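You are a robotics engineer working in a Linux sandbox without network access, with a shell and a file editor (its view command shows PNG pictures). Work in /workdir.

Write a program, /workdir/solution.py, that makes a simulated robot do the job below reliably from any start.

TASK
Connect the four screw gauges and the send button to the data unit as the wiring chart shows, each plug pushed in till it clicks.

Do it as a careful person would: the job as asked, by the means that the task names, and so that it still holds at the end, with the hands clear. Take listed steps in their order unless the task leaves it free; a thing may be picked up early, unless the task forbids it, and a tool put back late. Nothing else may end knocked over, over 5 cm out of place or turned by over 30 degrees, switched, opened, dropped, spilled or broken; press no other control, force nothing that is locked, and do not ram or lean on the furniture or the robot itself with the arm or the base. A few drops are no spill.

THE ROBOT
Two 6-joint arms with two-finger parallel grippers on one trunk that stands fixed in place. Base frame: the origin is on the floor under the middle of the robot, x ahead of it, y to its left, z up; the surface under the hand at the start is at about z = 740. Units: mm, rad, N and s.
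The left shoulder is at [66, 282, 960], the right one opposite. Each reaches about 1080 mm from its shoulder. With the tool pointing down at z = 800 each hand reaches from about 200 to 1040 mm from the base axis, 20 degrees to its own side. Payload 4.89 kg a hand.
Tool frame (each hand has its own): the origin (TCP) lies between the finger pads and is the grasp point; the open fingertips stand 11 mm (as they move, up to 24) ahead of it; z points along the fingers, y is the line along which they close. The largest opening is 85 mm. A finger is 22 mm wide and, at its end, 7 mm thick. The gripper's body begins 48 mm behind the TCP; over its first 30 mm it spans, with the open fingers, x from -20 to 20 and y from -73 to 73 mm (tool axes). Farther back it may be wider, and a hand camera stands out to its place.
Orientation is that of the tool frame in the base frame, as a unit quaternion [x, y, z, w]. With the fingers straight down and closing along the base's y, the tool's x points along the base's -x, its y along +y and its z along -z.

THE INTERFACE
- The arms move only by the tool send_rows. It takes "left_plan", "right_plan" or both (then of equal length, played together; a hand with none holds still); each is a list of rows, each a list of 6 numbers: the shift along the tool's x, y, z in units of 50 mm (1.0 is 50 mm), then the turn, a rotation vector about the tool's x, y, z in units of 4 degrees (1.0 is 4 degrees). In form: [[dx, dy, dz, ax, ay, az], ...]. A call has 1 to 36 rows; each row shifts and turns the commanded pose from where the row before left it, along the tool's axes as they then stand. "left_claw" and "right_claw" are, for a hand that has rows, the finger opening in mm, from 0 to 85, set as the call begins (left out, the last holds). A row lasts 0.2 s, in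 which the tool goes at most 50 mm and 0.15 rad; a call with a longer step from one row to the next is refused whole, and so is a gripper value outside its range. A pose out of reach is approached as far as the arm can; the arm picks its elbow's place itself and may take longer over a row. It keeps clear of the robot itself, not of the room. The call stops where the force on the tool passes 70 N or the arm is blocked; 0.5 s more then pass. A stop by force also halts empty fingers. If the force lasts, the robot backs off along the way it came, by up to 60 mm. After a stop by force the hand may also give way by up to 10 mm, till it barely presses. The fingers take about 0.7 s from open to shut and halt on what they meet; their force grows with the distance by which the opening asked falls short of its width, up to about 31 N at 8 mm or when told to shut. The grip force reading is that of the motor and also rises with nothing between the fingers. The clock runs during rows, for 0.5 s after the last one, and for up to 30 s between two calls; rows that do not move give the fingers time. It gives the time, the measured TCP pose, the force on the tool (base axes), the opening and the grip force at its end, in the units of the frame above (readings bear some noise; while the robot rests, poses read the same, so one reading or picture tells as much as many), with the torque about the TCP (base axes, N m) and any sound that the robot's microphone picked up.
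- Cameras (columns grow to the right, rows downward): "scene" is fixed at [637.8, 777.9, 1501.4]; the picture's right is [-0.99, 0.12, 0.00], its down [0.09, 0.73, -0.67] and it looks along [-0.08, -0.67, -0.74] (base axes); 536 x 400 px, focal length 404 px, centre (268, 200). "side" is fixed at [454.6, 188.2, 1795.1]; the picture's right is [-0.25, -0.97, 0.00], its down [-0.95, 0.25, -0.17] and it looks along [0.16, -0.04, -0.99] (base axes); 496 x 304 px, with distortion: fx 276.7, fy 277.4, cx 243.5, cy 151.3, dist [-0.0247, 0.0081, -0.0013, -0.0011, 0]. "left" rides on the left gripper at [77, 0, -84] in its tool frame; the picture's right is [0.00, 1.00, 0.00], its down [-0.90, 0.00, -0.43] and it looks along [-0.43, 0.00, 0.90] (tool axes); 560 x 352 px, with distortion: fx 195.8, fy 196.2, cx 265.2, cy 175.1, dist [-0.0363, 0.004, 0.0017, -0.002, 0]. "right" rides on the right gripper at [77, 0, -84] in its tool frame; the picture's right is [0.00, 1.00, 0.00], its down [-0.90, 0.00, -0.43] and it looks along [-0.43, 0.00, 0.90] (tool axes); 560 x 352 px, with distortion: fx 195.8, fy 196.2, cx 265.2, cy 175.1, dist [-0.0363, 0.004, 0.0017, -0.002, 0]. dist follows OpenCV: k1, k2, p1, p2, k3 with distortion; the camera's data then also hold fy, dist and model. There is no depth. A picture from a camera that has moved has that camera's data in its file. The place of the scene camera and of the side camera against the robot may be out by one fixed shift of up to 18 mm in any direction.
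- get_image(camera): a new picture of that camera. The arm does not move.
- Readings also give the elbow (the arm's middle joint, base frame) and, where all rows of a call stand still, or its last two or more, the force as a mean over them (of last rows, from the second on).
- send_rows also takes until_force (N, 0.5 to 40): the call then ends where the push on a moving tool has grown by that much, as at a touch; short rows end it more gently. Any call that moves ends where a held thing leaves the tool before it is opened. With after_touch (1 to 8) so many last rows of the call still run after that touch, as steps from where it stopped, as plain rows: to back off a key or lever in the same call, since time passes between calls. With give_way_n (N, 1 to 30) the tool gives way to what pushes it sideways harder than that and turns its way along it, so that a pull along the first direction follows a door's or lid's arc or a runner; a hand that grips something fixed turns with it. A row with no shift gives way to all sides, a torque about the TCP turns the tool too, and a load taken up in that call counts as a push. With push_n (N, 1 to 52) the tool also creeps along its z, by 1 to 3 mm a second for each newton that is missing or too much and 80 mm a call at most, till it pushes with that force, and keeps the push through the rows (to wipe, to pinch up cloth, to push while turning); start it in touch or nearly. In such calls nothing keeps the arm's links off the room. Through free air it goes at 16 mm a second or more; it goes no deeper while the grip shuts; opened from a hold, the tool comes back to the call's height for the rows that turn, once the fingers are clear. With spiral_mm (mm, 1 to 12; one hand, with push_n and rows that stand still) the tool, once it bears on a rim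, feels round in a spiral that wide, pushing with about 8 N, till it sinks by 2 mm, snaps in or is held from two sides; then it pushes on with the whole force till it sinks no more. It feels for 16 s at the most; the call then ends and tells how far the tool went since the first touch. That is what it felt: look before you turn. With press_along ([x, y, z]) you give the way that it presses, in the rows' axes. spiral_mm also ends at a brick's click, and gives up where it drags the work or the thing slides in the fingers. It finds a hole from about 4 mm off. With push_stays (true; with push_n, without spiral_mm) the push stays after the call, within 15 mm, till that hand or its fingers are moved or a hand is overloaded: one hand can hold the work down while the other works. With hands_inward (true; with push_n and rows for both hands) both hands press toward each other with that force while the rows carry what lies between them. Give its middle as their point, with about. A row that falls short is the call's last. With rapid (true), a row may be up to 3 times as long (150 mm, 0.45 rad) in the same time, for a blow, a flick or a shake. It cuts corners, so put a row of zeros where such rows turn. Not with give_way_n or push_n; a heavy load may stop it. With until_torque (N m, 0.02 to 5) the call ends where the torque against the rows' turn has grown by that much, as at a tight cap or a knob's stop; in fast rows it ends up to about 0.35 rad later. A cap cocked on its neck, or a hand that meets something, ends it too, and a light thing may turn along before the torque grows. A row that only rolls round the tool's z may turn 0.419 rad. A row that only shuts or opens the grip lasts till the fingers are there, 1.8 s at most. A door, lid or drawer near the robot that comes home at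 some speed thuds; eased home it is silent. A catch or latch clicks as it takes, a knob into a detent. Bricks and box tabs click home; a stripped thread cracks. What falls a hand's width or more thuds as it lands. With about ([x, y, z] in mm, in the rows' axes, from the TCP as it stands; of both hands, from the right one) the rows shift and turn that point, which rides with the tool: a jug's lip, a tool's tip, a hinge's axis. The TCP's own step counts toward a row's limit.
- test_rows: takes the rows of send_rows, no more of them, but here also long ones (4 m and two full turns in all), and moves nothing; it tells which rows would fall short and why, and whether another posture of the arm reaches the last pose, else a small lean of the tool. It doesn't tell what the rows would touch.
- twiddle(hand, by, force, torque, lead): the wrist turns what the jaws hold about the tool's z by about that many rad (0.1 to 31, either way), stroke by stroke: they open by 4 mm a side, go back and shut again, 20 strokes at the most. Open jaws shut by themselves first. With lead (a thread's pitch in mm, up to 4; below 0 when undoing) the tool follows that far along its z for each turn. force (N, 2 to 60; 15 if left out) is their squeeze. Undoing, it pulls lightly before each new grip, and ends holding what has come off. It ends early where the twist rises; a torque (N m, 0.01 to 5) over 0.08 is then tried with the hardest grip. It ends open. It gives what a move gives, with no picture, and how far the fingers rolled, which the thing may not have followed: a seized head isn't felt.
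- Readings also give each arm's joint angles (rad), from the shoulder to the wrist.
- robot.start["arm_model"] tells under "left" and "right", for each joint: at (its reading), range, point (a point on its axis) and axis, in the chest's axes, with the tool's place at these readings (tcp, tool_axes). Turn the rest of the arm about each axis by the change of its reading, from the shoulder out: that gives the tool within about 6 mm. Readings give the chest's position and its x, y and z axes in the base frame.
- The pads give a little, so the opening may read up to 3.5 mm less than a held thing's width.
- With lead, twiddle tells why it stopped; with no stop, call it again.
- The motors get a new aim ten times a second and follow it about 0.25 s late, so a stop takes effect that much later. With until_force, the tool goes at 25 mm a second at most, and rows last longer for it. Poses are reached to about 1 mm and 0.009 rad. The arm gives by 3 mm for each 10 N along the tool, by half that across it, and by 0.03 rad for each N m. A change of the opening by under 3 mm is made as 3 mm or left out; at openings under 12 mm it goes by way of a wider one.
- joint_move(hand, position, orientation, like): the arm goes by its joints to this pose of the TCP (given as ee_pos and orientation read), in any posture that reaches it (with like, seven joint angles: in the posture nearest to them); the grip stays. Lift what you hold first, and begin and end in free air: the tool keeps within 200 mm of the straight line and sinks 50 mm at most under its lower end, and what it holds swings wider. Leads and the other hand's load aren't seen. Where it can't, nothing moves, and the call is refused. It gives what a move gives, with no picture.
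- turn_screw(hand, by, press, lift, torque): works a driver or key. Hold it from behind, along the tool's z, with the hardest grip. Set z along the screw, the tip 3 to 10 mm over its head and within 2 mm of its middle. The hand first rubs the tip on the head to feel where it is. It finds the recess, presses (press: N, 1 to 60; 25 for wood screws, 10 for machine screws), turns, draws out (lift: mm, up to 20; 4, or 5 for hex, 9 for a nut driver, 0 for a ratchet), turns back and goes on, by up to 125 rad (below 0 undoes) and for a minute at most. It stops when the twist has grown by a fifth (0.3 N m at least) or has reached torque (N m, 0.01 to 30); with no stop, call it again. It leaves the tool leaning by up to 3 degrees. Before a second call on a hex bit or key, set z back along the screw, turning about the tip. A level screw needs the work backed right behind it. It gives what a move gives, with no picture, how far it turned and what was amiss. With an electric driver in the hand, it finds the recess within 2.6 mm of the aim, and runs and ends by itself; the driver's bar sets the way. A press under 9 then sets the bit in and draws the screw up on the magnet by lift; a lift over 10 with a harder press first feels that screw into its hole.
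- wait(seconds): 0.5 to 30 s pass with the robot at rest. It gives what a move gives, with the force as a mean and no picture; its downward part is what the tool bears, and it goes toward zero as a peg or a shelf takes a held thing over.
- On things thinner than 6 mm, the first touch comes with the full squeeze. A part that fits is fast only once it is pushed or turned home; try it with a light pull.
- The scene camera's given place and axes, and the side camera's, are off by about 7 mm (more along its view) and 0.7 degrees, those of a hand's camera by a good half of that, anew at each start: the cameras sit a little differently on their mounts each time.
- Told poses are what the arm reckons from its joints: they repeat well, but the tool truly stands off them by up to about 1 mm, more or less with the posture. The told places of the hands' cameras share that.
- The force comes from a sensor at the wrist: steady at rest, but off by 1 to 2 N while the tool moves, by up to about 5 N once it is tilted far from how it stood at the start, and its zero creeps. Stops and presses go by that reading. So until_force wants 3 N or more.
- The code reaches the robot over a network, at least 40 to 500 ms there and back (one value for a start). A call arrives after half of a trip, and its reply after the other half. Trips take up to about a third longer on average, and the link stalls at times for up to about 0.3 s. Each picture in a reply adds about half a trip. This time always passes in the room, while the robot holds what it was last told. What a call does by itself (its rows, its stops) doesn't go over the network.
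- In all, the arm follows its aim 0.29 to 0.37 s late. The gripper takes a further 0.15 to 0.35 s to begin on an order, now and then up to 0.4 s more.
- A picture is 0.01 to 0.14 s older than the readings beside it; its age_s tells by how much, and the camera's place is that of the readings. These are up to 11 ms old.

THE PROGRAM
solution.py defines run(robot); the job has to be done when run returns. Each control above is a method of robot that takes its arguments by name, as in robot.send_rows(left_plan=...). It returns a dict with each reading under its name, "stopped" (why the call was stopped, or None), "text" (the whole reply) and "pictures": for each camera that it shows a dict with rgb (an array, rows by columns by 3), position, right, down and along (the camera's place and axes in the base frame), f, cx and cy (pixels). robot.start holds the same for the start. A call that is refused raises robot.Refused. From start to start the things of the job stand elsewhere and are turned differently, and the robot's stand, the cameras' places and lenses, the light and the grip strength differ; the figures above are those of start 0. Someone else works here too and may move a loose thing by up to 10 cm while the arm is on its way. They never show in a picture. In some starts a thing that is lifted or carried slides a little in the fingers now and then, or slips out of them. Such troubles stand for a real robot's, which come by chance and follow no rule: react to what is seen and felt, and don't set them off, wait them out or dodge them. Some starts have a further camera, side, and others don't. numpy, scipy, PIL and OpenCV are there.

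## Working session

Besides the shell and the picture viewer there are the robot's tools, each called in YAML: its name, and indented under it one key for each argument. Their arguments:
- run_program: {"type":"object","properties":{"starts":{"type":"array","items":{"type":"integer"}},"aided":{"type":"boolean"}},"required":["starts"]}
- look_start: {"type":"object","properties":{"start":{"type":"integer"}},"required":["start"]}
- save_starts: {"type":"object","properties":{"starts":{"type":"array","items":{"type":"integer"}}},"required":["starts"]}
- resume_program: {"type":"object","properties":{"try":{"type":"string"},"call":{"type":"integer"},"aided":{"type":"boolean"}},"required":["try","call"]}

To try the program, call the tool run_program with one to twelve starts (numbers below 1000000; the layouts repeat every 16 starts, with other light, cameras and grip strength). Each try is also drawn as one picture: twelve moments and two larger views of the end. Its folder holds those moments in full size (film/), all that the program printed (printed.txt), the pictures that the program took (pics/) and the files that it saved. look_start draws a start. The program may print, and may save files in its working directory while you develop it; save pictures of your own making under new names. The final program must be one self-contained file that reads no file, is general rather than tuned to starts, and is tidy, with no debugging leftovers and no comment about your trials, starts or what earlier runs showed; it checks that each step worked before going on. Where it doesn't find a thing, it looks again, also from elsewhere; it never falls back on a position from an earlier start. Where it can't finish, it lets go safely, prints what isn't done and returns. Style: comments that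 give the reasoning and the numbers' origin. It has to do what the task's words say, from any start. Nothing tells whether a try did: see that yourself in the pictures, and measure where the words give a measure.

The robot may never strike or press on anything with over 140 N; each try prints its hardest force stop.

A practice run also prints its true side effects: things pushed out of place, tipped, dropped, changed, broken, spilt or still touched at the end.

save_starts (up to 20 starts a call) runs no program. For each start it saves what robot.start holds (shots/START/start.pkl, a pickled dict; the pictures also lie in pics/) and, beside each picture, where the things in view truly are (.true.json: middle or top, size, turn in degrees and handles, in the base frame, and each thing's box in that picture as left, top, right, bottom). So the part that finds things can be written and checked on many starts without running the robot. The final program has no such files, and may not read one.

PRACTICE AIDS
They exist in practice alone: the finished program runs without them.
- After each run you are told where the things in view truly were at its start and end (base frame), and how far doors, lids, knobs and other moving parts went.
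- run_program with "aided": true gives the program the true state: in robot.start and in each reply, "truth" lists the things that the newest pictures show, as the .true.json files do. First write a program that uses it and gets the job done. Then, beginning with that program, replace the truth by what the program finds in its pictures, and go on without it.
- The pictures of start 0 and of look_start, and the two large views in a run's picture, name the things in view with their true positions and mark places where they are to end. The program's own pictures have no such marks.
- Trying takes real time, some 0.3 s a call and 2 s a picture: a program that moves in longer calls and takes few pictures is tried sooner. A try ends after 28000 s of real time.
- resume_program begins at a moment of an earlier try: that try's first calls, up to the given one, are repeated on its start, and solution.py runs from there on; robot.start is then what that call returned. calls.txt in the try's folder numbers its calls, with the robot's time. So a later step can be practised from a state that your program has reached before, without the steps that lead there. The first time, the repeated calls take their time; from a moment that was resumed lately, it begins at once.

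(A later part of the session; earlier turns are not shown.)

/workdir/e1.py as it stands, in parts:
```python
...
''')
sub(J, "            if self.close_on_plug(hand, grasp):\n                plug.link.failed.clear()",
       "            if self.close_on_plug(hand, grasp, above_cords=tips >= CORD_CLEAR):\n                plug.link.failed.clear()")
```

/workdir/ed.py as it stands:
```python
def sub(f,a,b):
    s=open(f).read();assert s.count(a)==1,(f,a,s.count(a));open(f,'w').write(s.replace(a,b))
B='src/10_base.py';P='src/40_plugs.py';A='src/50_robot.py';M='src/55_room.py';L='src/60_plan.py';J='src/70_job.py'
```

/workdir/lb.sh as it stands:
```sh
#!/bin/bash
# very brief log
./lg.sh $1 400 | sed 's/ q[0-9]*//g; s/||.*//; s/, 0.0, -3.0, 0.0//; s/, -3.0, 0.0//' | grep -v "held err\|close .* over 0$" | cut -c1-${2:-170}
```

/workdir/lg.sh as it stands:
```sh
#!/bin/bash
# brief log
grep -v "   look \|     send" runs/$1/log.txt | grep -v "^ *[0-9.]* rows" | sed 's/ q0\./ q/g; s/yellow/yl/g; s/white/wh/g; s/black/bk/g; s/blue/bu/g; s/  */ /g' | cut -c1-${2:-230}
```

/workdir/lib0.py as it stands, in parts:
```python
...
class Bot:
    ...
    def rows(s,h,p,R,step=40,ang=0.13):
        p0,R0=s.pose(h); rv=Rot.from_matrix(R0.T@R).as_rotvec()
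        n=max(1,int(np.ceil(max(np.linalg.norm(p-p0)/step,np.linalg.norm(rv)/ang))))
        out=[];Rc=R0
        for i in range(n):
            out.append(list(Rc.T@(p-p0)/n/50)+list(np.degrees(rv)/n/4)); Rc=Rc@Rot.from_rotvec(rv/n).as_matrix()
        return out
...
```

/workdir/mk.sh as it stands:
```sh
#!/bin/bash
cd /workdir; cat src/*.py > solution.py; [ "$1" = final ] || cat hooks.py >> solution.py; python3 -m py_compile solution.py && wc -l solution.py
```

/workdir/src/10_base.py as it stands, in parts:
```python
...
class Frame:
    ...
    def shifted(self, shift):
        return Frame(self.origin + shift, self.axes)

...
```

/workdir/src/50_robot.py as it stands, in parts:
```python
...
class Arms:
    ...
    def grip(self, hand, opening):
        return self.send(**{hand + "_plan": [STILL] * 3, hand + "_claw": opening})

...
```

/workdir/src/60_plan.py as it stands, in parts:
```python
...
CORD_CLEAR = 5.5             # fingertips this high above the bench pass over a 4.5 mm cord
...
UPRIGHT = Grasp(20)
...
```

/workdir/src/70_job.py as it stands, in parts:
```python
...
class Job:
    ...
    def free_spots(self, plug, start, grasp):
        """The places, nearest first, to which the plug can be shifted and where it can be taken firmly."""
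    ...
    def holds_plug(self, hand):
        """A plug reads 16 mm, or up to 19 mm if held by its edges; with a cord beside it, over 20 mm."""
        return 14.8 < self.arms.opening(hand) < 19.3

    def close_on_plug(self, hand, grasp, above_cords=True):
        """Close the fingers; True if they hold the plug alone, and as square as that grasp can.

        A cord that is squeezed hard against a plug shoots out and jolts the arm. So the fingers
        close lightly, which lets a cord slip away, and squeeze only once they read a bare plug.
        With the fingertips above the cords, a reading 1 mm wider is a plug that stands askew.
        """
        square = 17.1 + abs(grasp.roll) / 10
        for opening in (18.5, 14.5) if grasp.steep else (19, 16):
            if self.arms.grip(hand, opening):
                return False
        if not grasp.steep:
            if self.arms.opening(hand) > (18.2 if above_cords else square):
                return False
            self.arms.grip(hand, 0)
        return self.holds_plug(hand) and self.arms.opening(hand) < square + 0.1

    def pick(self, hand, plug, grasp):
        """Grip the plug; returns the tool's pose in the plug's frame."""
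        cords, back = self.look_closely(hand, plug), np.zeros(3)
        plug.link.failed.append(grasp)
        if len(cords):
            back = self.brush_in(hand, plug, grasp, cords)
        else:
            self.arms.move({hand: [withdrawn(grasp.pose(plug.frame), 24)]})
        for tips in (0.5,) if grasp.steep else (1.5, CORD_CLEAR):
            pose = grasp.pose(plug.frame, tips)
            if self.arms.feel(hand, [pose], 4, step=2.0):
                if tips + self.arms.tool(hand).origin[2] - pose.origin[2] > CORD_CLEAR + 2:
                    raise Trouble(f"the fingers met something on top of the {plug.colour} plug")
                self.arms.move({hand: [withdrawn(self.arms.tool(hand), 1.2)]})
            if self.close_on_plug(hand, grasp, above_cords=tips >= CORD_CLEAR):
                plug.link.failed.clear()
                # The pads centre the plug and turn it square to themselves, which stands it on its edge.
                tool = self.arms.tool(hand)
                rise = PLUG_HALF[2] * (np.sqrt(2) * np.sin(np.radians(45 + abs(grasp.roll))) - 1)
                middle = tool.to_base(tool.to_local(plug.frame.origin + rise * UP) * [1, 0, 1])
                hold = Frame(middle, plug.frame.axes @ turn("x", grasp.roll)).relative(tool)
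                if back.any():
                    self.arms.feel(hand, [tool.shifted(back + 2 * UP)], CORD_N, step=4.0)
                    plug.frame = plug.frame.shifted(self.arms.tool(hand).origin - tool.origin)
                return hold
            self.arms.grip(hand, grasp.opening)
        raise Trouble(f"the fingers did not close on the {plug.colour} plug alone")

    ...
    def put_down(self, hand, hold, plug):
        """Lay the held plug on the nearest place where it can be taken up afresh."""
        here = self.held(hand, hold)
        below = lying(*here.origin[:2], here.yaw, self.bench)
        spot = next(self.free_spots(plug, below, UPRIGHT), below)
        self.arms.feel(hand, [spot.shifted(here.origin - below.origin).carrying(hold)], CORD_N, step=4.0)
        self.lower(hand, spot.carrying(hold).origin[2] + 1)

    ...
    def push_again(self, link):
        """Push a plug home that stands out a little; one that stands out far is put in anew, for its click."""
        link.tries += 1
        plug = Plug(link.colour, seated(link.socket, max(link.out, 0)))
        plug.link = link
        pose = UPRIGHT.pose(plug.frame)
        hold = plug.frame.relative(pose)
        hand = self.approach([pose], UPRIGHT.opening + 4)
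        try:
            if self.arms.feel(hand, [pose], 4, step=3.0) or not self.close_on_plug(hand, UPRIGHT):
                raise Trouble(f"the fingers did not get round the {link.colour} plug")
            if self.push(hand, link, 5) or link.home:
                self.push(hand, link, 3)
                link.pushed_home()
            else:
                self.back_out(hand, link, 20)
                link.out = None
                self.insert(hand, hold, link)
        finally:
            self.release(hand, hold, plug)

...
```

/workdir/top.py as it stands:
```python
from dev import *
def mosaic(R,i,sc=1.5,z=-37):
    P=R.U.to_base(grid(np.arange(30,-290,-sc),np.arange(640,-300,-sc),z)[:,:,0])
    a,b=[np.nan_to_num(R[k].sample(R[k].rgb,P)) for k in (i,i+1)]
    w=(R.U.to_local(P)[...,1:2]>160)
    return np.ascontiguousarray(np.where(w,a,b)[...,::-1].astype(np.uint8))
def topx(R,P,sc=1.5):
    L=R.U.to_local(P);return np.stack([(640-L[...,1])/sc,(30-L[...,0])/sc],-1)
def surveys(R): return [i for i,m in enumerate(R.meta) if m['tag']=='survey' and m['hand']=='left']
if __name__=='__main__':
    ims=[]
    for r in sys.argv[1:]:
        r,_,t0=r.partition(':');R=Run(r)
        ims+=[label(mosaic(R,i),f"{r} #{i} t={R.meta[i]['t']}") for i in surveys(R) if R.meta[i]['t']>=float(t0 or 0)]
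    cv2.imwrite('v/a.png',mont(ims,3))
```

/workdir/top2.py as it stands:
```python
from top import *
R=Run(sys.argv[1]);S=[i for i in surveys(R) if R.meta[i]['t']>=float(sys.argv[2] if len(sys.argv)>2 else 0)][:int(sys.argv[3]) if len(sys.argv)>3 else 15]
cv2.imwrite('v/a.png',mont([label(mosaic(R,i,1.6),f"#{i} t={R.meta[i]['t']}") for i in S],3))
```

View /workdir/v/a.png

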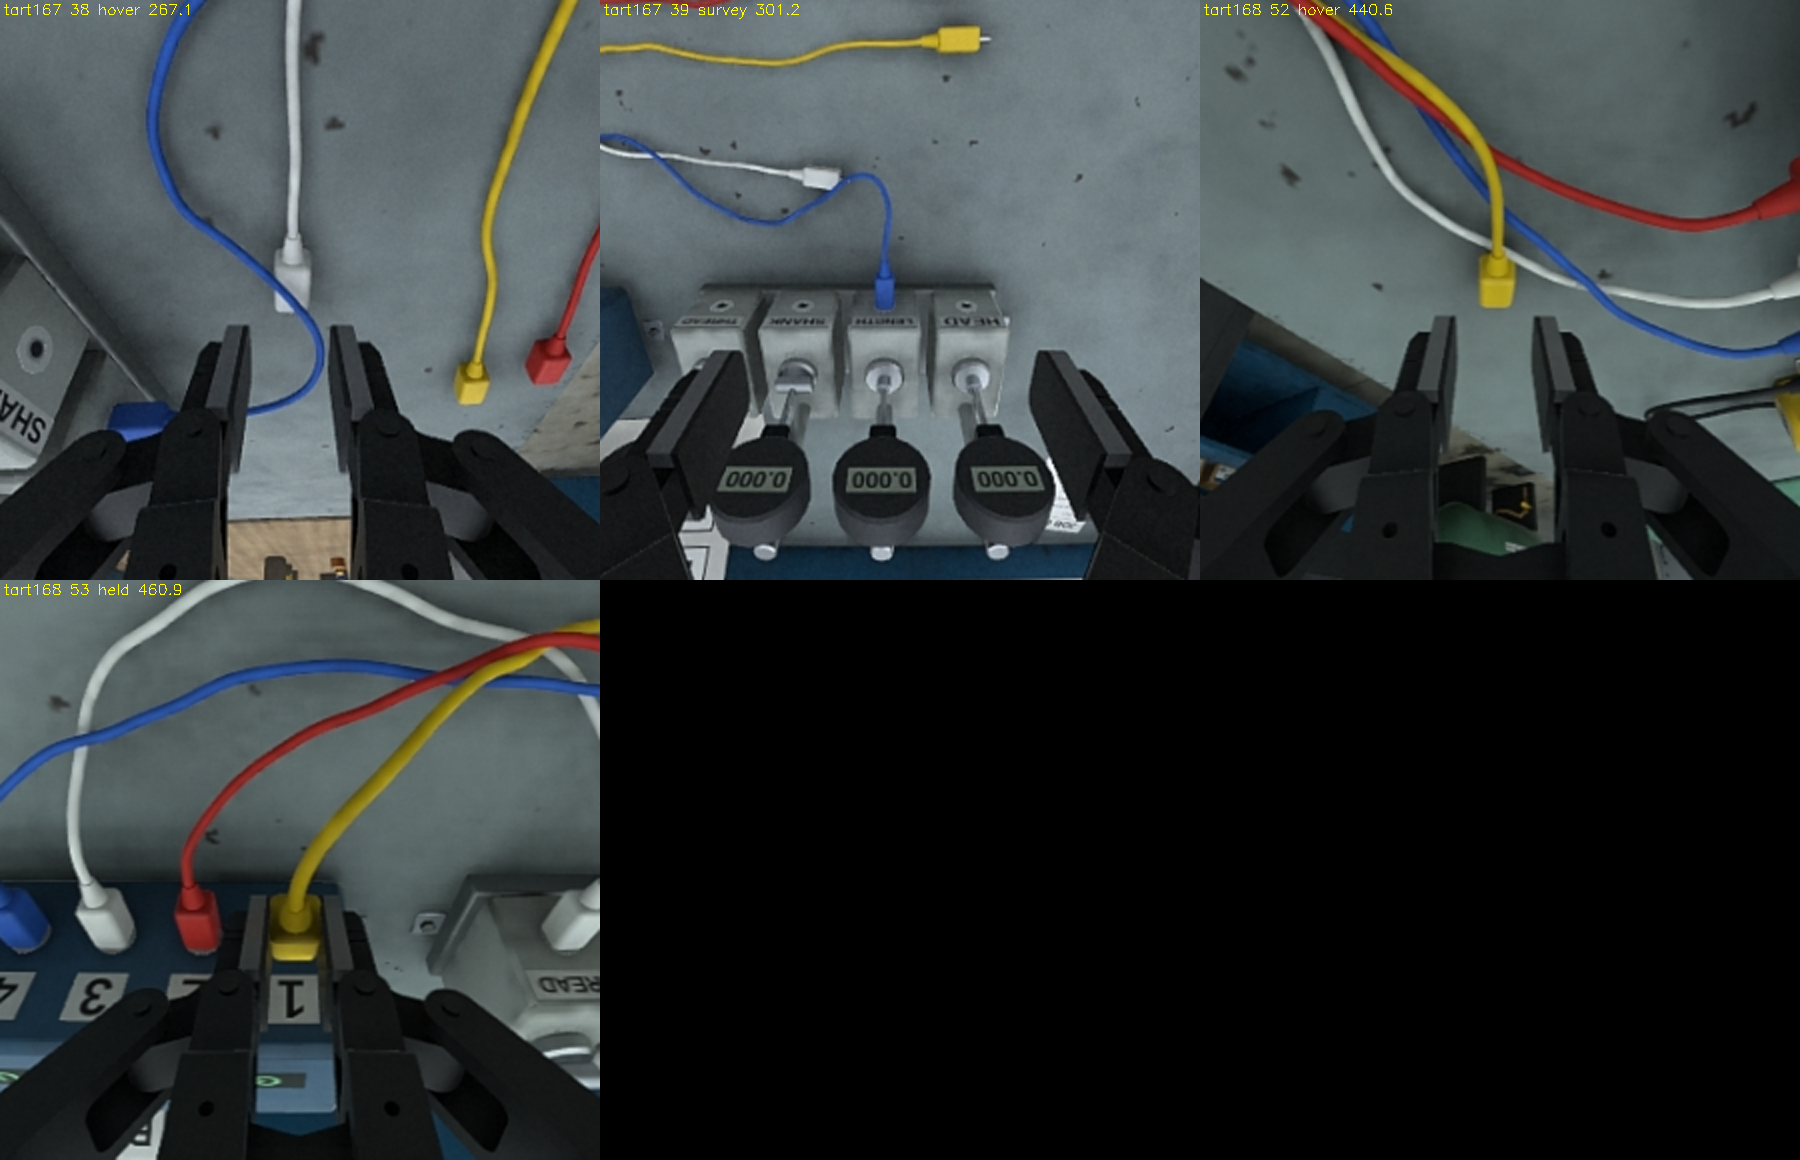

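```bash
cd /workdir && grep -B4 -A3 "_claw': 0}.*stopped" runs/030_start161/log.txt runs/030_start167/log.txt runs/028_start95/log.txt runs/026_start69/log.txt -h | cut -c1-250; grep -h "claw.*stopped" runs/02[1-9]*/log.txt runs/03*/log.txt | sed 's/.*stopped/stopped/' | sort | uniq -c
```

```text
  54.3      send left 2 {} [710.5 313.  793.1] F [-0.2 -0.4  0.7] w 25.1 g 0.0   
  57.4      send left 12 {'until_force': 4} [715.4 314.3 770.2] F [-0.1  0.3  0.2] w 25.1 g 0.0   
  59.2      send left 3 {'left_claw': 19} [715.3 314.3 770.2] F [0.  0.2 0.4] w 19.2 g 0.0   
  60.7      send left 3 {'left_claw': 16} [714.9 314.3 771.3] F [-1.7  0.6  3.2] w 16.7 g 42.4   
  61.4      send left 3 {'left_claw': 0} [715.5 314.5 770.5] F [-0.9  0.3  2.1] w 17.3 g 25.6  stopped in row 1 (left hand): the held thing left the tool; the commanded pose is now the measured one 
  65.4      send left 16 {'until_force': 6.0} [656.6 313.2 790.7] F [ 0.5  0.1 -0.2] w 16.5 g 43.2   
  67.8      send left 7 {'until_force': 4} [656.9 313.3 772. ] F [-0.6 -0.2  0.8] w 16.5 g 42.5  stopped in row 7 (left hand): the force on the tool changed by as much as was asked; the commanded pose now li 
  69.5      send left 3 {'left_claw': 25.0} [656.9 313.3 772. ] F [-0.6 -0.2  0.8] w 25.1 g 0.1   
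--
 285.8      send left 3 {'left_claw': 25.0} [607.  342.8 768.2] F [-1.2  0.5  0.1] w 25.5 g 0.2   
 287.1      send left 2 {'until_force': 4} [607.6 341.9 771.8] F [-0.3  0.9 -1.6] w 25.1 g 0.1   
 289.1      send left 3 {'left_claw': 19} [607.4 342.  771.9] F [-0.6  1.1 -1. ] w 19.8 g 1.3   
 290.7      send left 3 {'left_claw': 16} [607.4 342.  771.8] F [-0.4  0.5 -1.5] w 17.1 g 3.7   
 292.1      send left 3 {'left_claw': 0} [607.5 342.1 772.5] F [-0.5  0.2 -1.2] w 20.9 g 0.0  stopped in row 1 (left hand): the force on the tool passed its limit at 70 N (the readings are from after the  
 294.1      send left 3 {'left_claw': 25.0} [607.3 342.3 772.5] F [-0.3  0.  -0.9] w 25.1 g 0.0   
 295.9      send left 3 {'left_claw': 31.1} [607.3 342.3 772.5] F [ 0.   0.2 -1. ] w 31.2 g 0.0   
 297.9      send left 5 {} [603.5 321.9 828.6] F [ 0.  -0.1 -1.3] w 31.2 g 0.1   
--
 316.1      send left 27 {'until_force': 4} [613.3 344.7 774.2] F [ 0.3 -1.  -0.3] w 25.5 g 0.0   
 317.7      send left 3 {'until_force': 4} [612.3 347.  770.6] F [ 0.5 -1.4  0.7] w 25.5 g 0.3   
 319.7      send left 3 {'left_claw': 19} [612.1 346.5 771.3] F [-0.7 -0.5  1.8] w 19.8 g 2.0   
 321.3      send left 3 {'left_claw': 16} [612.2 346.3 771.1] F [-0.4 -0.3  2.3] w 17.1 g 15.3   
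 322.4      send left 3 {'left_claw': 0} [612.3 346.1 771.6] F [-0.8 -0.8  1.2] w 16.7 g 29.3  stopped in row 1 (left hand): the held thing left the tool; the commanded pose is now the measured one 
 328.8      send left 27 {'until_force': 6.0} [644.7 269.3 838.9] F [-0.2  1.2 -0.7] w 16.3 g 29.8   
 328.8    look 42 left held
 328.8    held 
--
  66.2      send right 2 {} [705.   17.6 793.2] F [-0.2  0.1  0.1] w 25.2 g 0.1   
  69.7      send right 13 {'until_force': 4} [709.   17.7 770.1] F [0.6 0.5 0.3] w 25.2 g 0.1   
  71.3      send right 3 {'right_claw': 19} [708.9  17.7 770.3] F [0.2 0.8 0.6] w 19.2 g 0.0   
  72.8      send right 3 {'right_claw': 16} [708.4  17.8 770.7] F [-1.4 -0.1  4.2] w 17.2 g 42.6   
  74.0      send right 3 {'right_claw': 0} [708.6  18.2 770.9] F [-1.2  0.2  3.7] w 16.8 g 42.6  stopped in row 1 (right hand): the held thing left the tool; the commanded pose is now the measured one 
  77.6      send right 14 {'until_force': 6.0} [664.2  43.2 790.1] F [ 0.6  0.2 -0.2] w 16.4 g 43.1   
  79.8      send right 7 {'until_force': 4} [664.3  43.3 771.8] F [0.2 0.1 0.6] w 16.4 g 42.8   
  81.7      send right 3 {'right_claw': 25.0} [664.4  43.1 770.6] F [0.3 1.  0.7] w 24.8 g 0.1   
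--
 125.7      send left 2 {} [868.9 382.  793.1] F [-0.5  0.3  0.4] w 25.6 g 0.1   
 129.3      send left 13 {'until_force': 4} [875.5 382.  768.9] F [0.  0.3 0.9] w 25.6 g 0.1   
 131.5      send left 3 {'left_claw': 19} [875.4 382.  768.9] F [-0.1  0.4  1.1] w 19.5 g 0.1   
 133.1      send left 3 {'left_claw': 16} [874.9 381.6 770.3] F [-2.3  0.8  4.7] w 16.8 g 37.0   
 133.9      send left 3 {'left_claw': 0} [874.8 382.  769. ] F [0.4 0.4 1.1] w 24.8 g 0.9  stopped in row 1 (left hand): the held thing left the tool; the commanded pose is now the measured one 
 135.9      send left 3 {'left_claw': 25.0} [874.5 382.  769.4] F [0.5 0.4 1.1] w 25.2 g 0.1   
 137.3      send left 2 {'until_force': 4} [874.5 381.8 772.4] F [-0.6  0.1  0.2] w 25.2 g 0.2   
 139.3      send left 3 {'left_claw': 19} [874.5 381.8 772.4] F [-0.3  0.2  0.3] w 19.1 g 0.0   
      1 stopped in row 1 (left hand): the force on the tool passed its limit at 70 N (the readings are from after the  
      3 stopped in row 1 (left hand): the held thing left the tool; the commanded pose is now the measured one 
      1 stopped in row 1 (right hand): the held thing left the tool; the commanded pose is now the measured one 
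      1 stopped in row 2 (left hand): the force on the tool passed its limit at 240 N (the readings are from after the 
      6 stopped in row 3 (left hand): the held thing left the tool; the commanded pose is now the measured one 
      7 stopped in row 3 (right hand): the held thing left the tool; the commanded pose is now the measured one 
```

```bash
cd /workdir && ./lb.sh 030_start173 190 | sed -n 1,60p; grep -h "PUSH AGAIN" runs/030*/log.txt; grep -h -A4 "_claw': 16}" runs/029*/log.txt runs/030*/log.txt | grep -A4 -B1 "_claw': 2[25].0" | grep "claw': 16" | cut -c1-120
```

```text
 36.0 SURVEY red(-136,515,94) bu(-173,-164,-100) bu(-80,358,77) yl(-57,272,97) wh(-150,413,92) red(-49,15,-82) wh(-133,2,-86) yl(-86,-106,-83) bk(-137,-134,88) 
 36.0 order 1.6 yelu:0.0 whig:0.2 redu:0.2 blau:0.0 yelg:0.2 whiu:0.2 blug:0.0 redg:0.0 bluu:0.0
 36.0 CONNECT yl(-86,-106,-83) unit 0 (20)
 62.4 held 
 75.1 SURVEY red(-136,515,94) bu(-173,-164,-100) yl(-32,318,82) bu(-80,358,77) wh(-149,413,92) red(-50,15,-79) wh(-133,3,-86) bk(-137,-133,88) 
 75.1 order 4.2 blau:0.0 yelg:3.0 whig:0.2 redu:0.2 whiu:0.2 blug:0.0 redg:0.0 bluu:0.0
 75.1 SHIFT yl(-32,318,82) (0, -21, 0, 0) to [-76.8 293.5]
 109.7 SURVEY red(-136,515,94) bu(-173,-164,-100) bu(-81,358,72) yl(-76,296,81) wh(-150,412,92) red(-50,14,-77) wh(-134,3,-86) bk(-137,-134,88) 
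 109.7 order 1.3 yelg:0.1 whig:0.2 redu:0.2 blau:0.0 whiu:0.2 blug:0.0 redg:0.0 bluu:0.0
 109.7 CONNECT yl(-76,296,81) gauges 2 (20)
 131.2 held 
 144.3 SURVEY bu(-174,-164,-100) red(-135,515,94) bu(-81,358,72) wh(-149,413,92) wh(-134,3,-86) red(-58,23,-62) bk(-137,-133,88) 
 144.3 order 0.9 whig:0.2 redu:0.0 blau:0.0 whiu:0.2 blug:0.0 redg:0.0 bluu:0.0
 144.3 CONNECT wh(-149,413,92) gauges 3 (20)
 173.2 held 
 186.5 SURVEY red(-136,515,94) bu(-173,-164,-100) bu(-81,358,73) red(-57,22,-62) wh(-133,-27,-55) bk(-137,-134,88) 
 186.5 order 0.4 redu:0.0 blug:0.1 redg:0.0 blau:0.0 bluu:0.0 whiu:0.0
 186.5 CONNECT red(-57,22,-62) unit 1 (20)
 206.0 held 
 218.9 SURVEY red(-135,483,87) bu(-173,-164,-100) bu(-82,358,73) wh(-133,-27,-55) bk(-137,-134,88) 
 218.9 order 0.4 blug:0.1 redg:0.0 blau:0.0 bluu:0.0 whiu:0.0
 218.9 CONNECT bu(-82,358,73) gauges 1 (20)
 240.4 held 
 253.1 SURVEY bu(-165,-94,-97) red(-135,481,88) wh(-133,-27,-55) bk(-137,-134,88) 
 253.1 order 0.2 redg:0.0 blau:0.0 bluu:0.0 whiu:0.0
 253.1 CONNECT red(-135,481,88) gauges 0 (20)
 274.6 held 
 288.2 SURVEY bu(-165,-94,-98) wh(-133,-27,-55) bk(-137,-133,89) 
 288.2 order 0.2 blau:0.0 whiu:0.1 bluu:0.0
 288.2 CONNECT bk(-137,-133,89) unit 4 (20)
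 312.6 held 
 325.4 SURVEY bu(-165,-94,-98) wh(-133,-27,-55) 
 325.4 order 0.2 bluu:0.0 whiu:0.2
 325.4 CONNECT bu(-165,-94,-98) unit 3 (20)
 347.9 held 
 360.4 SURVEY wh(-72,-45,-72) 
 360.4 order 0.5 whiu:0.5
 360.4 CONNECT wh(-72,-45,-72) unit 2 (20, 10)
 365.2 close wh(-72,-46,-68) over 224
 365.2 BRUSH [ 0. -20. 0.]
 375.1 PRINT Trying again, as the cords over the wh plug did not give way.
 378.0 SURVEY wh(-37,-22,-46) 
 378.0 order 0.6 whiu:0.6
 378.0 CONNECT wh(-37,-22,-46) unit 2 (20, 5)
 381.6 close wh(-36,-22,-44) over 1046
 381.6 BRUSH [-60. -32. 0.]
 414.4 PRINT Trying again, as the fingers did not close on the wh plug alone.
 416.8 SURVEY wh(-27,-18,-30) 
 416.8 order 3.6 whiu:3.6
 416.8 SHIFT wh(-27,-18,-30) (30, 10, -8, 0) to [-72.2 -42.9]
 422.1 close wh(-26,-18,-29) over 846
 422.1 BRUSH [-15. 20. 0.]
 450.1 SURVEY wh(-71,-26,-36) 
 450.1 order 0.2 whiu:0.2
 450.1 CONNECT wh(-71,-26,-36) unit 2 (20)
 469.1 held 
 494.0 SURVEY 
 494.0 PRINT All plugs clicked and are seen to sit in their sockets.
 323.9 PUSH AGAIN white plug into socket 3 from the left of the unit -0.14346344731544827
 426.7      send left 3 {'left_claw': 16} [644.5 412.4 765.2] F [-0.1 -0.6  0.6] w 16.1 g 0.9   
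 458.6      send right 3 {'right_claw': 16} [584.8  -6.4 768.3] F [-0.2 -1.  -0.1] w 16.1 g 0.0   
 575.6      send right 3 {'right_claw': 16} [632.2 144.1 770.6] F [-0.2 -1.   0.3] w 17.6 g 21.7   
 357.5      send left 3 {'left_claw': 16} [495.1 354.6 768.4] F [-0.5  0.   0.7] w 16.0 g 0.5   
  89.0      send right 3 {'right_claw': 16} [646.9 -80.5 767.8] F [-0.1  0.1 -0.3] w 15.9 g 1.3   
 123.7      send right 3 {'right_claw': 16} [ 746.4 -204.1  771.9] F [-1.1 -0.1 -0.5] w 22.5 g 1.9  stopped in row 3 (ri
 129.8      send right 3 {'right_claw': 16} [ 746.3 -202.1  776.1] F [-0.7  0.1 -0.7] w 16.5 g 1.7   
 162.6      send right 3 {'right_claw': 16} [ 782.9 -269.3  767.9] F [-0.1  0.9  0.5] w 16.4 g 0.1   
 419.0      send right 3 {'right_claw': 16} [810.6 -75.9 768. ] F [1.4 0.4 2.2] w 17.6 g 4.1   
 426.2      send right 3 {'right_claw': 16} [809.2 -74.4 771.8] F [0.4 0.7 1. ] w 16.0 g 1.3   
 465.1      send left 3 {'left_claw': 16} [823.8 230.5 768.1] F [ 1.7 -0.2 -0.4] w 17.9 g 8.0   
 472.4      send left 3 {'left_claw': 16} [824.  228.  771.7] F [ 1.3  0.3 -1.3] w 18.5 g 6.9   
 283.8      send left 3 {'left_claw': 16} [607.  342.9 768.9] F [-0.7  0.4  1.7] w 18.2 g 6.1   
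 290.7      send left 3 {'left_claw': 16} [607.4 342.  771.8] F [-0.4  0.5 -1.5] w 17.1 g 3.7   
 321.3      send left 3 {'left_claw': 16} [612.2 346.3 771.1] F [-0.4 -0.3  2.3] w 17.1 g 15.3   
 407.3      send right 3 {'right_claw': 16} [ 812.9 -119.9  773.5] F [-0.4 -0.6  0.2] w 16.0 g 0.2   
 435.6      send right 3 {'right_claw': 16} [ 812.7 -116.1  770.6] F [-2.1 -0.6  2.5] w 16.5 g 1.6   
 148.0      send right 3 {'right_claw': 16} [708.7  61.4 771.2] F [ 0.2 -1.  -0.1] w 22.0 g 1.7  stopped in row 3 (right
 155.0      send right 3 {'right_claw': 16} [707.4  62.6 774.9] F [0.4 0.  0. ] w 16.7 g 3.3   
```

```bash
cd /workdir && python3 top2.py 030_start173 320 6; sed -n '/ 360.4 CONNECT/,/ 450.1 SURVEY/p' runs/030_start173/log.txt | cut -c1-200
```

```text
 360.4 CONNECT white(-72,-45,-72 q0.83) unit 2 (20, 10, -3.0, 0.0)
 365.2    look 55 right hover
 365.2    close white(-72,-46,-68 q0.72)  over 224
 365.2    BRUSH [  0. -20.   0.]
 366.6      send right 2 {} [ 748.7 -137.   827.6] F [ 0.5 -0.4  0.4] w 25.2 g 0.0   
 371.8      send right 27 {'until_force': 4} [ 775.5 -141.7  785.2] F [-2.2 -0.2 -0.1] w 25.2 g 0.1  stopped in row 23 (right hand): the force on the tool changed by as much as was asked; the commande
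 373.5      send right 3 {'right_claw': 31.2} [ 774.8 -141.6  785.3] F [-2.3  0.2 -0.4] w 30.8 g 0.1   
 375.1      send right 4 {} [ 759.  -126.8  841.3] F [-0.1 -0.3  0. ] w 31.1 g 0.1   
 375.1 PRINT Trying again, as the cords over the white plug did not give way.
 378.0    look 56 left survey
 378.0    look 57 right survey
 378.0 SURVEY white(-37,-22,-46 q0.85) || redg:-0.2/89 blug:0.2/88 yelg:0.3/92 whig:1.0/78 yelu:0.1/91 redu:0.2/88 whiu:0.8/0! bluu:-0.1/85 blau:0.1/63
 378.0    order 0.6 whiu:0.6
 378.0 CONNECT white(-37,-22,-46 q0.85) unit 2 (20, 5, -3.0, 0.0)
 381.6    look 58 right hover
 381.6    close white(-36,-22,-44 q0.87)  over 1046
 381.6    BRUSH [-60. -32.   0.]
 383.3      send right 3 {} [736.1 -94.1 827.1] F [ 0.4 -0.6  0.6] w 25.5 g 0.2   
 391.2      send right 36 {'until_force': 4} [780.5 -88.4 773.7] F [0.  0.1 0.7] w 25.5 g 0.1   
 395.2      send right 16 {'until_force': 4} [ 814.1 -119.9  773.2] F [-0.5  0.6 -0.1] w 25.5 g 0.0   
 396.4      send right 2 {'until_force': 4} [ 814.4 -121.   770.1] F [-0.6  0.1  0.9] w 25.5 g 0.0   
 397.9      send right 3 {'right_claw': 19} [ 814.2 -120.9  770.3] F [-0.7  0.2  1.1] w 19.6 g 0.0   
 399.3      send right 3 {'right_claw': 16} [ 814.1 -120.7  770.1] F [-0.8 -0.2  0.9] w 16.0 g 0.5   
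 401.0      send right 3 {'right_claw': 0} [ 813.7 -120.7  771.4] F [-1.8  0.   3.3] w 2.8 g 32.8   
 403.0      send right 3 {'right_claw': 25.0} [ 814.1 -120.8  769.7] F [-0.3  0.1  1. ] w 24.9 g 0.0   
 404.1      send right 2 {'until_force': 4} [ 813.  -119.9  773.6] F [ 0.  -0.2 -0.3] w 24.9 g 0.1   
 405.9      send right 3 {'right_claw': 19} [ 813.  -119.9  773.5] F [-0.3 -0.3  0.1] w 18.8 g 0.0   
 407.3      send right 3 {'right_claw': 16} [ 812.9 -119.9  773.5] F [-0.4 -0.6  0.2] w 16.0 g 0.2   
 409.0      send right 3 {'right_claw': 0} [ 812.7 -119.9  773.7] F [-1.1 -0.8  0.5] w 3.1 g 33.1   
 410.9      send right 3 {'right_claw': 25.0} [ 812.7 -119.8  773.5] F [ 0.  -0.2 -0.2] w 25.2 g 0.0   
 412.6      send right 3 {'right_claw': 31.2} [ 812.7 -119.6  773.4] F [ 0.4  0.3 -0.1] w 30.8 g 0.0   
 414.4      send right 5 {} [ 795.4 -108.5  830.3] F [ 0.4 -0.5  0.2] w 31.1 g 0.1   
 414.4 PRINT Trying again, as the fingers did not close on the white plug alone.
 416.8    look 59 left survey
 416.8    look 60 right survey
 416.8 SURVEY white(-27,-18,-30 q0.81) || redg:-0.4/91 blug:0.1/89 yelg:0.4/91 whig:1.0/77 yelu:0.1/92 redu:0.6/87 whiu:1.6/0! bluu:0.8/86 blau:-0.0/64
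 416.8    order 3.6 whiu:3.6
 416.8 SHIFT white(-27,-18,-30 q0.81) (30, 10, -8, 0) to [-72.2 -42.9]
 422.1    look 61 right hover
 422.1    close white(-26,-18,-29 q0.87)  over 846
 422.1    BRUSH [-15.  20.   0.]
 423.6      send right 2 {} [787.  -86.3 824.8] F [-0.1 -1.   1. ] w 24.4 g 0.0   
 430.9      send right 33 {'until_force': 4} [ 810.7 -115.5  774.8] F [-1.3 -0.4  1.4] w 24.9 g 0.6   
 432.3      send right 3 {'until_force': 4} [ 813.1 -116.5  771. ] F [-0.9  0.2  2. ] w 24.9 g 0.2   
 434.2      send right 3 {'right_claw': 19} [ 812.6 -116.4  770.8] F [-0.9 -0.8  2.3] w 18.8 g 0.6   
 435.6      send right 3 {'right_claw': 16} [ 812.7 -116.1  770.6] F [-2.1 -0.6  2.5] w 16.5 g 1.6   
 437.4      send right 3 {'right_claw': 0} [ 812.7 -116.4  770.9] F [-1. -1.  2.] w 16.0 g 32.9   
 439.1      send right 4 {'until_force': 6.0} [ 800.  -109.   772.6] F [ 0.7 -0.6  0.9] w 16.0 g 32.2   
 442.6      send right 14 {'until_force': 6.0} [ 766.2 -140.5  791.3] F [0.2 1.7 1.8] w 16.0 g 32.6   
 444.8      send right 7 {'until_force': 4} [ 766.4 -140.2  773. ] F [0.1 1.5 2.5] w 16.0 g 32.7   
 446.4      send right 3 {'right_claw': 25.0} [ 766.4 -140.   773. ] F [ 0.1 -0.2  2. ] w 24.9 g 0.5   
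 447.9      send right 4 {} [ 735.3 -133.4  823.5] F [ 0.3 -0.6  1.2] w 24.9 g 0.0   
 450.1    look 62 left survey
 450.1    look 63 right survey
 450.1 SURVEY white(-71,-26,-36 q0.85) || redg:-0.7/90 blug:0.1/87 yelg:0.4/91 whig:1.2/76 yelu:0.2/91 redu:0.5/87 whiu:1.0/0! bluu:1.0/78 blau:-0.1/64
```

View /workdir/v/a.png

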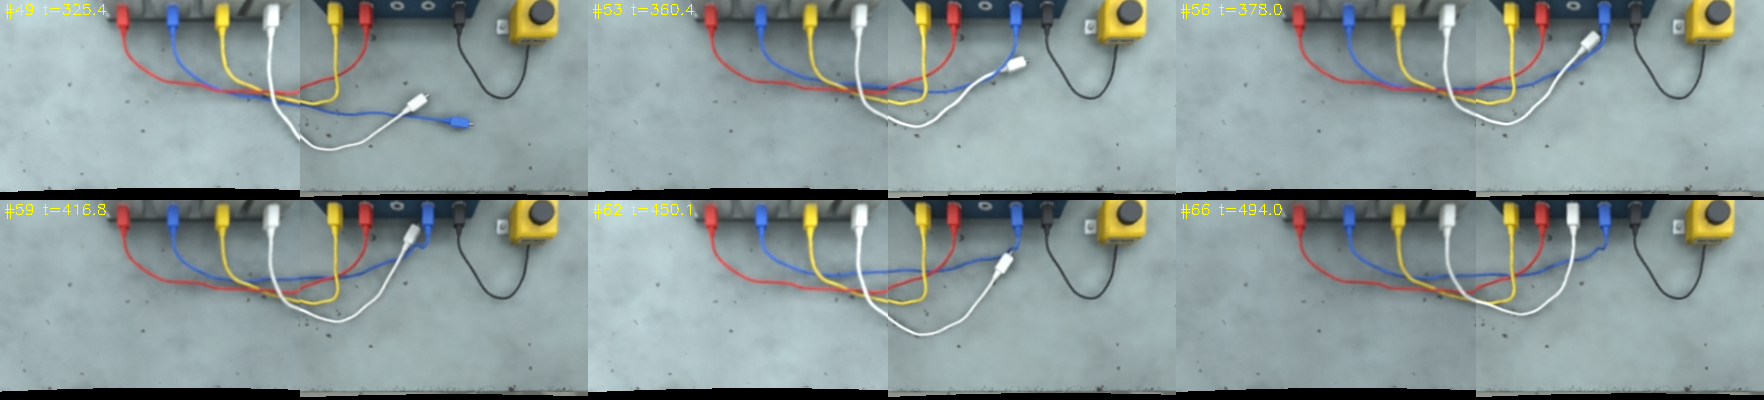

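```bash
cd /workdir && cat > e4.py <<'EOF'
from ed import *
sub(J, '''    def close_on_plug(self, hand, grasp, above_cords=True):
        """Close the fingers; True if they hold the plug alone, and as square as that grasp can.

        A cord that is squeezed hard against a plug shoots out and jolts the arm. So the fingers
        close lightly, which lets a cord slip away, and squeeze only once they read a bare plug.
        With the fingertips above the cords, a reading 1 mm wider is a plug that stands askew.
        """
        square = 17.1 + abs(grasp.roll) / 10
        for opening in (18.5, 14.5) if grasp.steep else (19, 16):
            if self.arms.grip(hand, opening):
                return False
        if not grasp.steep:
            if self.arms.opening(hand) > (18.2 if above_cords else square):
                return False
            self.arms.grip(hand, 0)
        return self.holds_plug(hand) and self.arms.opening(hand) < square + 0.1
''', '''    def close_on_plug(self, hand, grasp, askew=0.0):
        """Close the fingers; True if they hold the plug alone, and as square as that grasp can.

        A cord that is squeezed hard against a plug shoots out and jolts the arm. So the fingers
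        close lightly, which lets a cord slip away, and squeeze only once they read a bare plug.
        A plug that has rolled about its pin reads wider by askew, until the squeeze squares it.
        """
        bare = 17.0 + abs(grasp.roll) / 10
        for opening in (18.5, 14.5) if grasp.steep else (19, 16):
            if self.arms.grip(hand, opening):
                return False
        if not grasp.steep:
            if self.arms.opening(hand) > bare + askew:
                return False
            self.arms.grip(hand, 0)
        return self.holds_plug(hand) and self.arms.opening(hand) < bare + 0.2
''')
sub(J, "self.close_on_plug(hand, grasp, above_cords=tips >= CORD_CLEAR)", "self.close_on_plug(hand, grasp)")
sub(J, "not self.close_on_plug(hand, UPRIGHT):", "not self.close_on_plug(hand, UPRIGHT, askew=1.2):")
sub(J, '''        spot = next(self.free_spots(plug, below, UPRIGHT), below)
''', '''        # Once let go, a plug can be pushed 25 mm toward the sockets by its own bent cord.
        spot = next(self.free_spots(plug, below.shifted(-25 * self.rows["unit"].axes[:, 0]), UPRIGHT), below)
''')
EOF
python3 e4.py && ./mk.sh
```

```text
1666 solution.py
```

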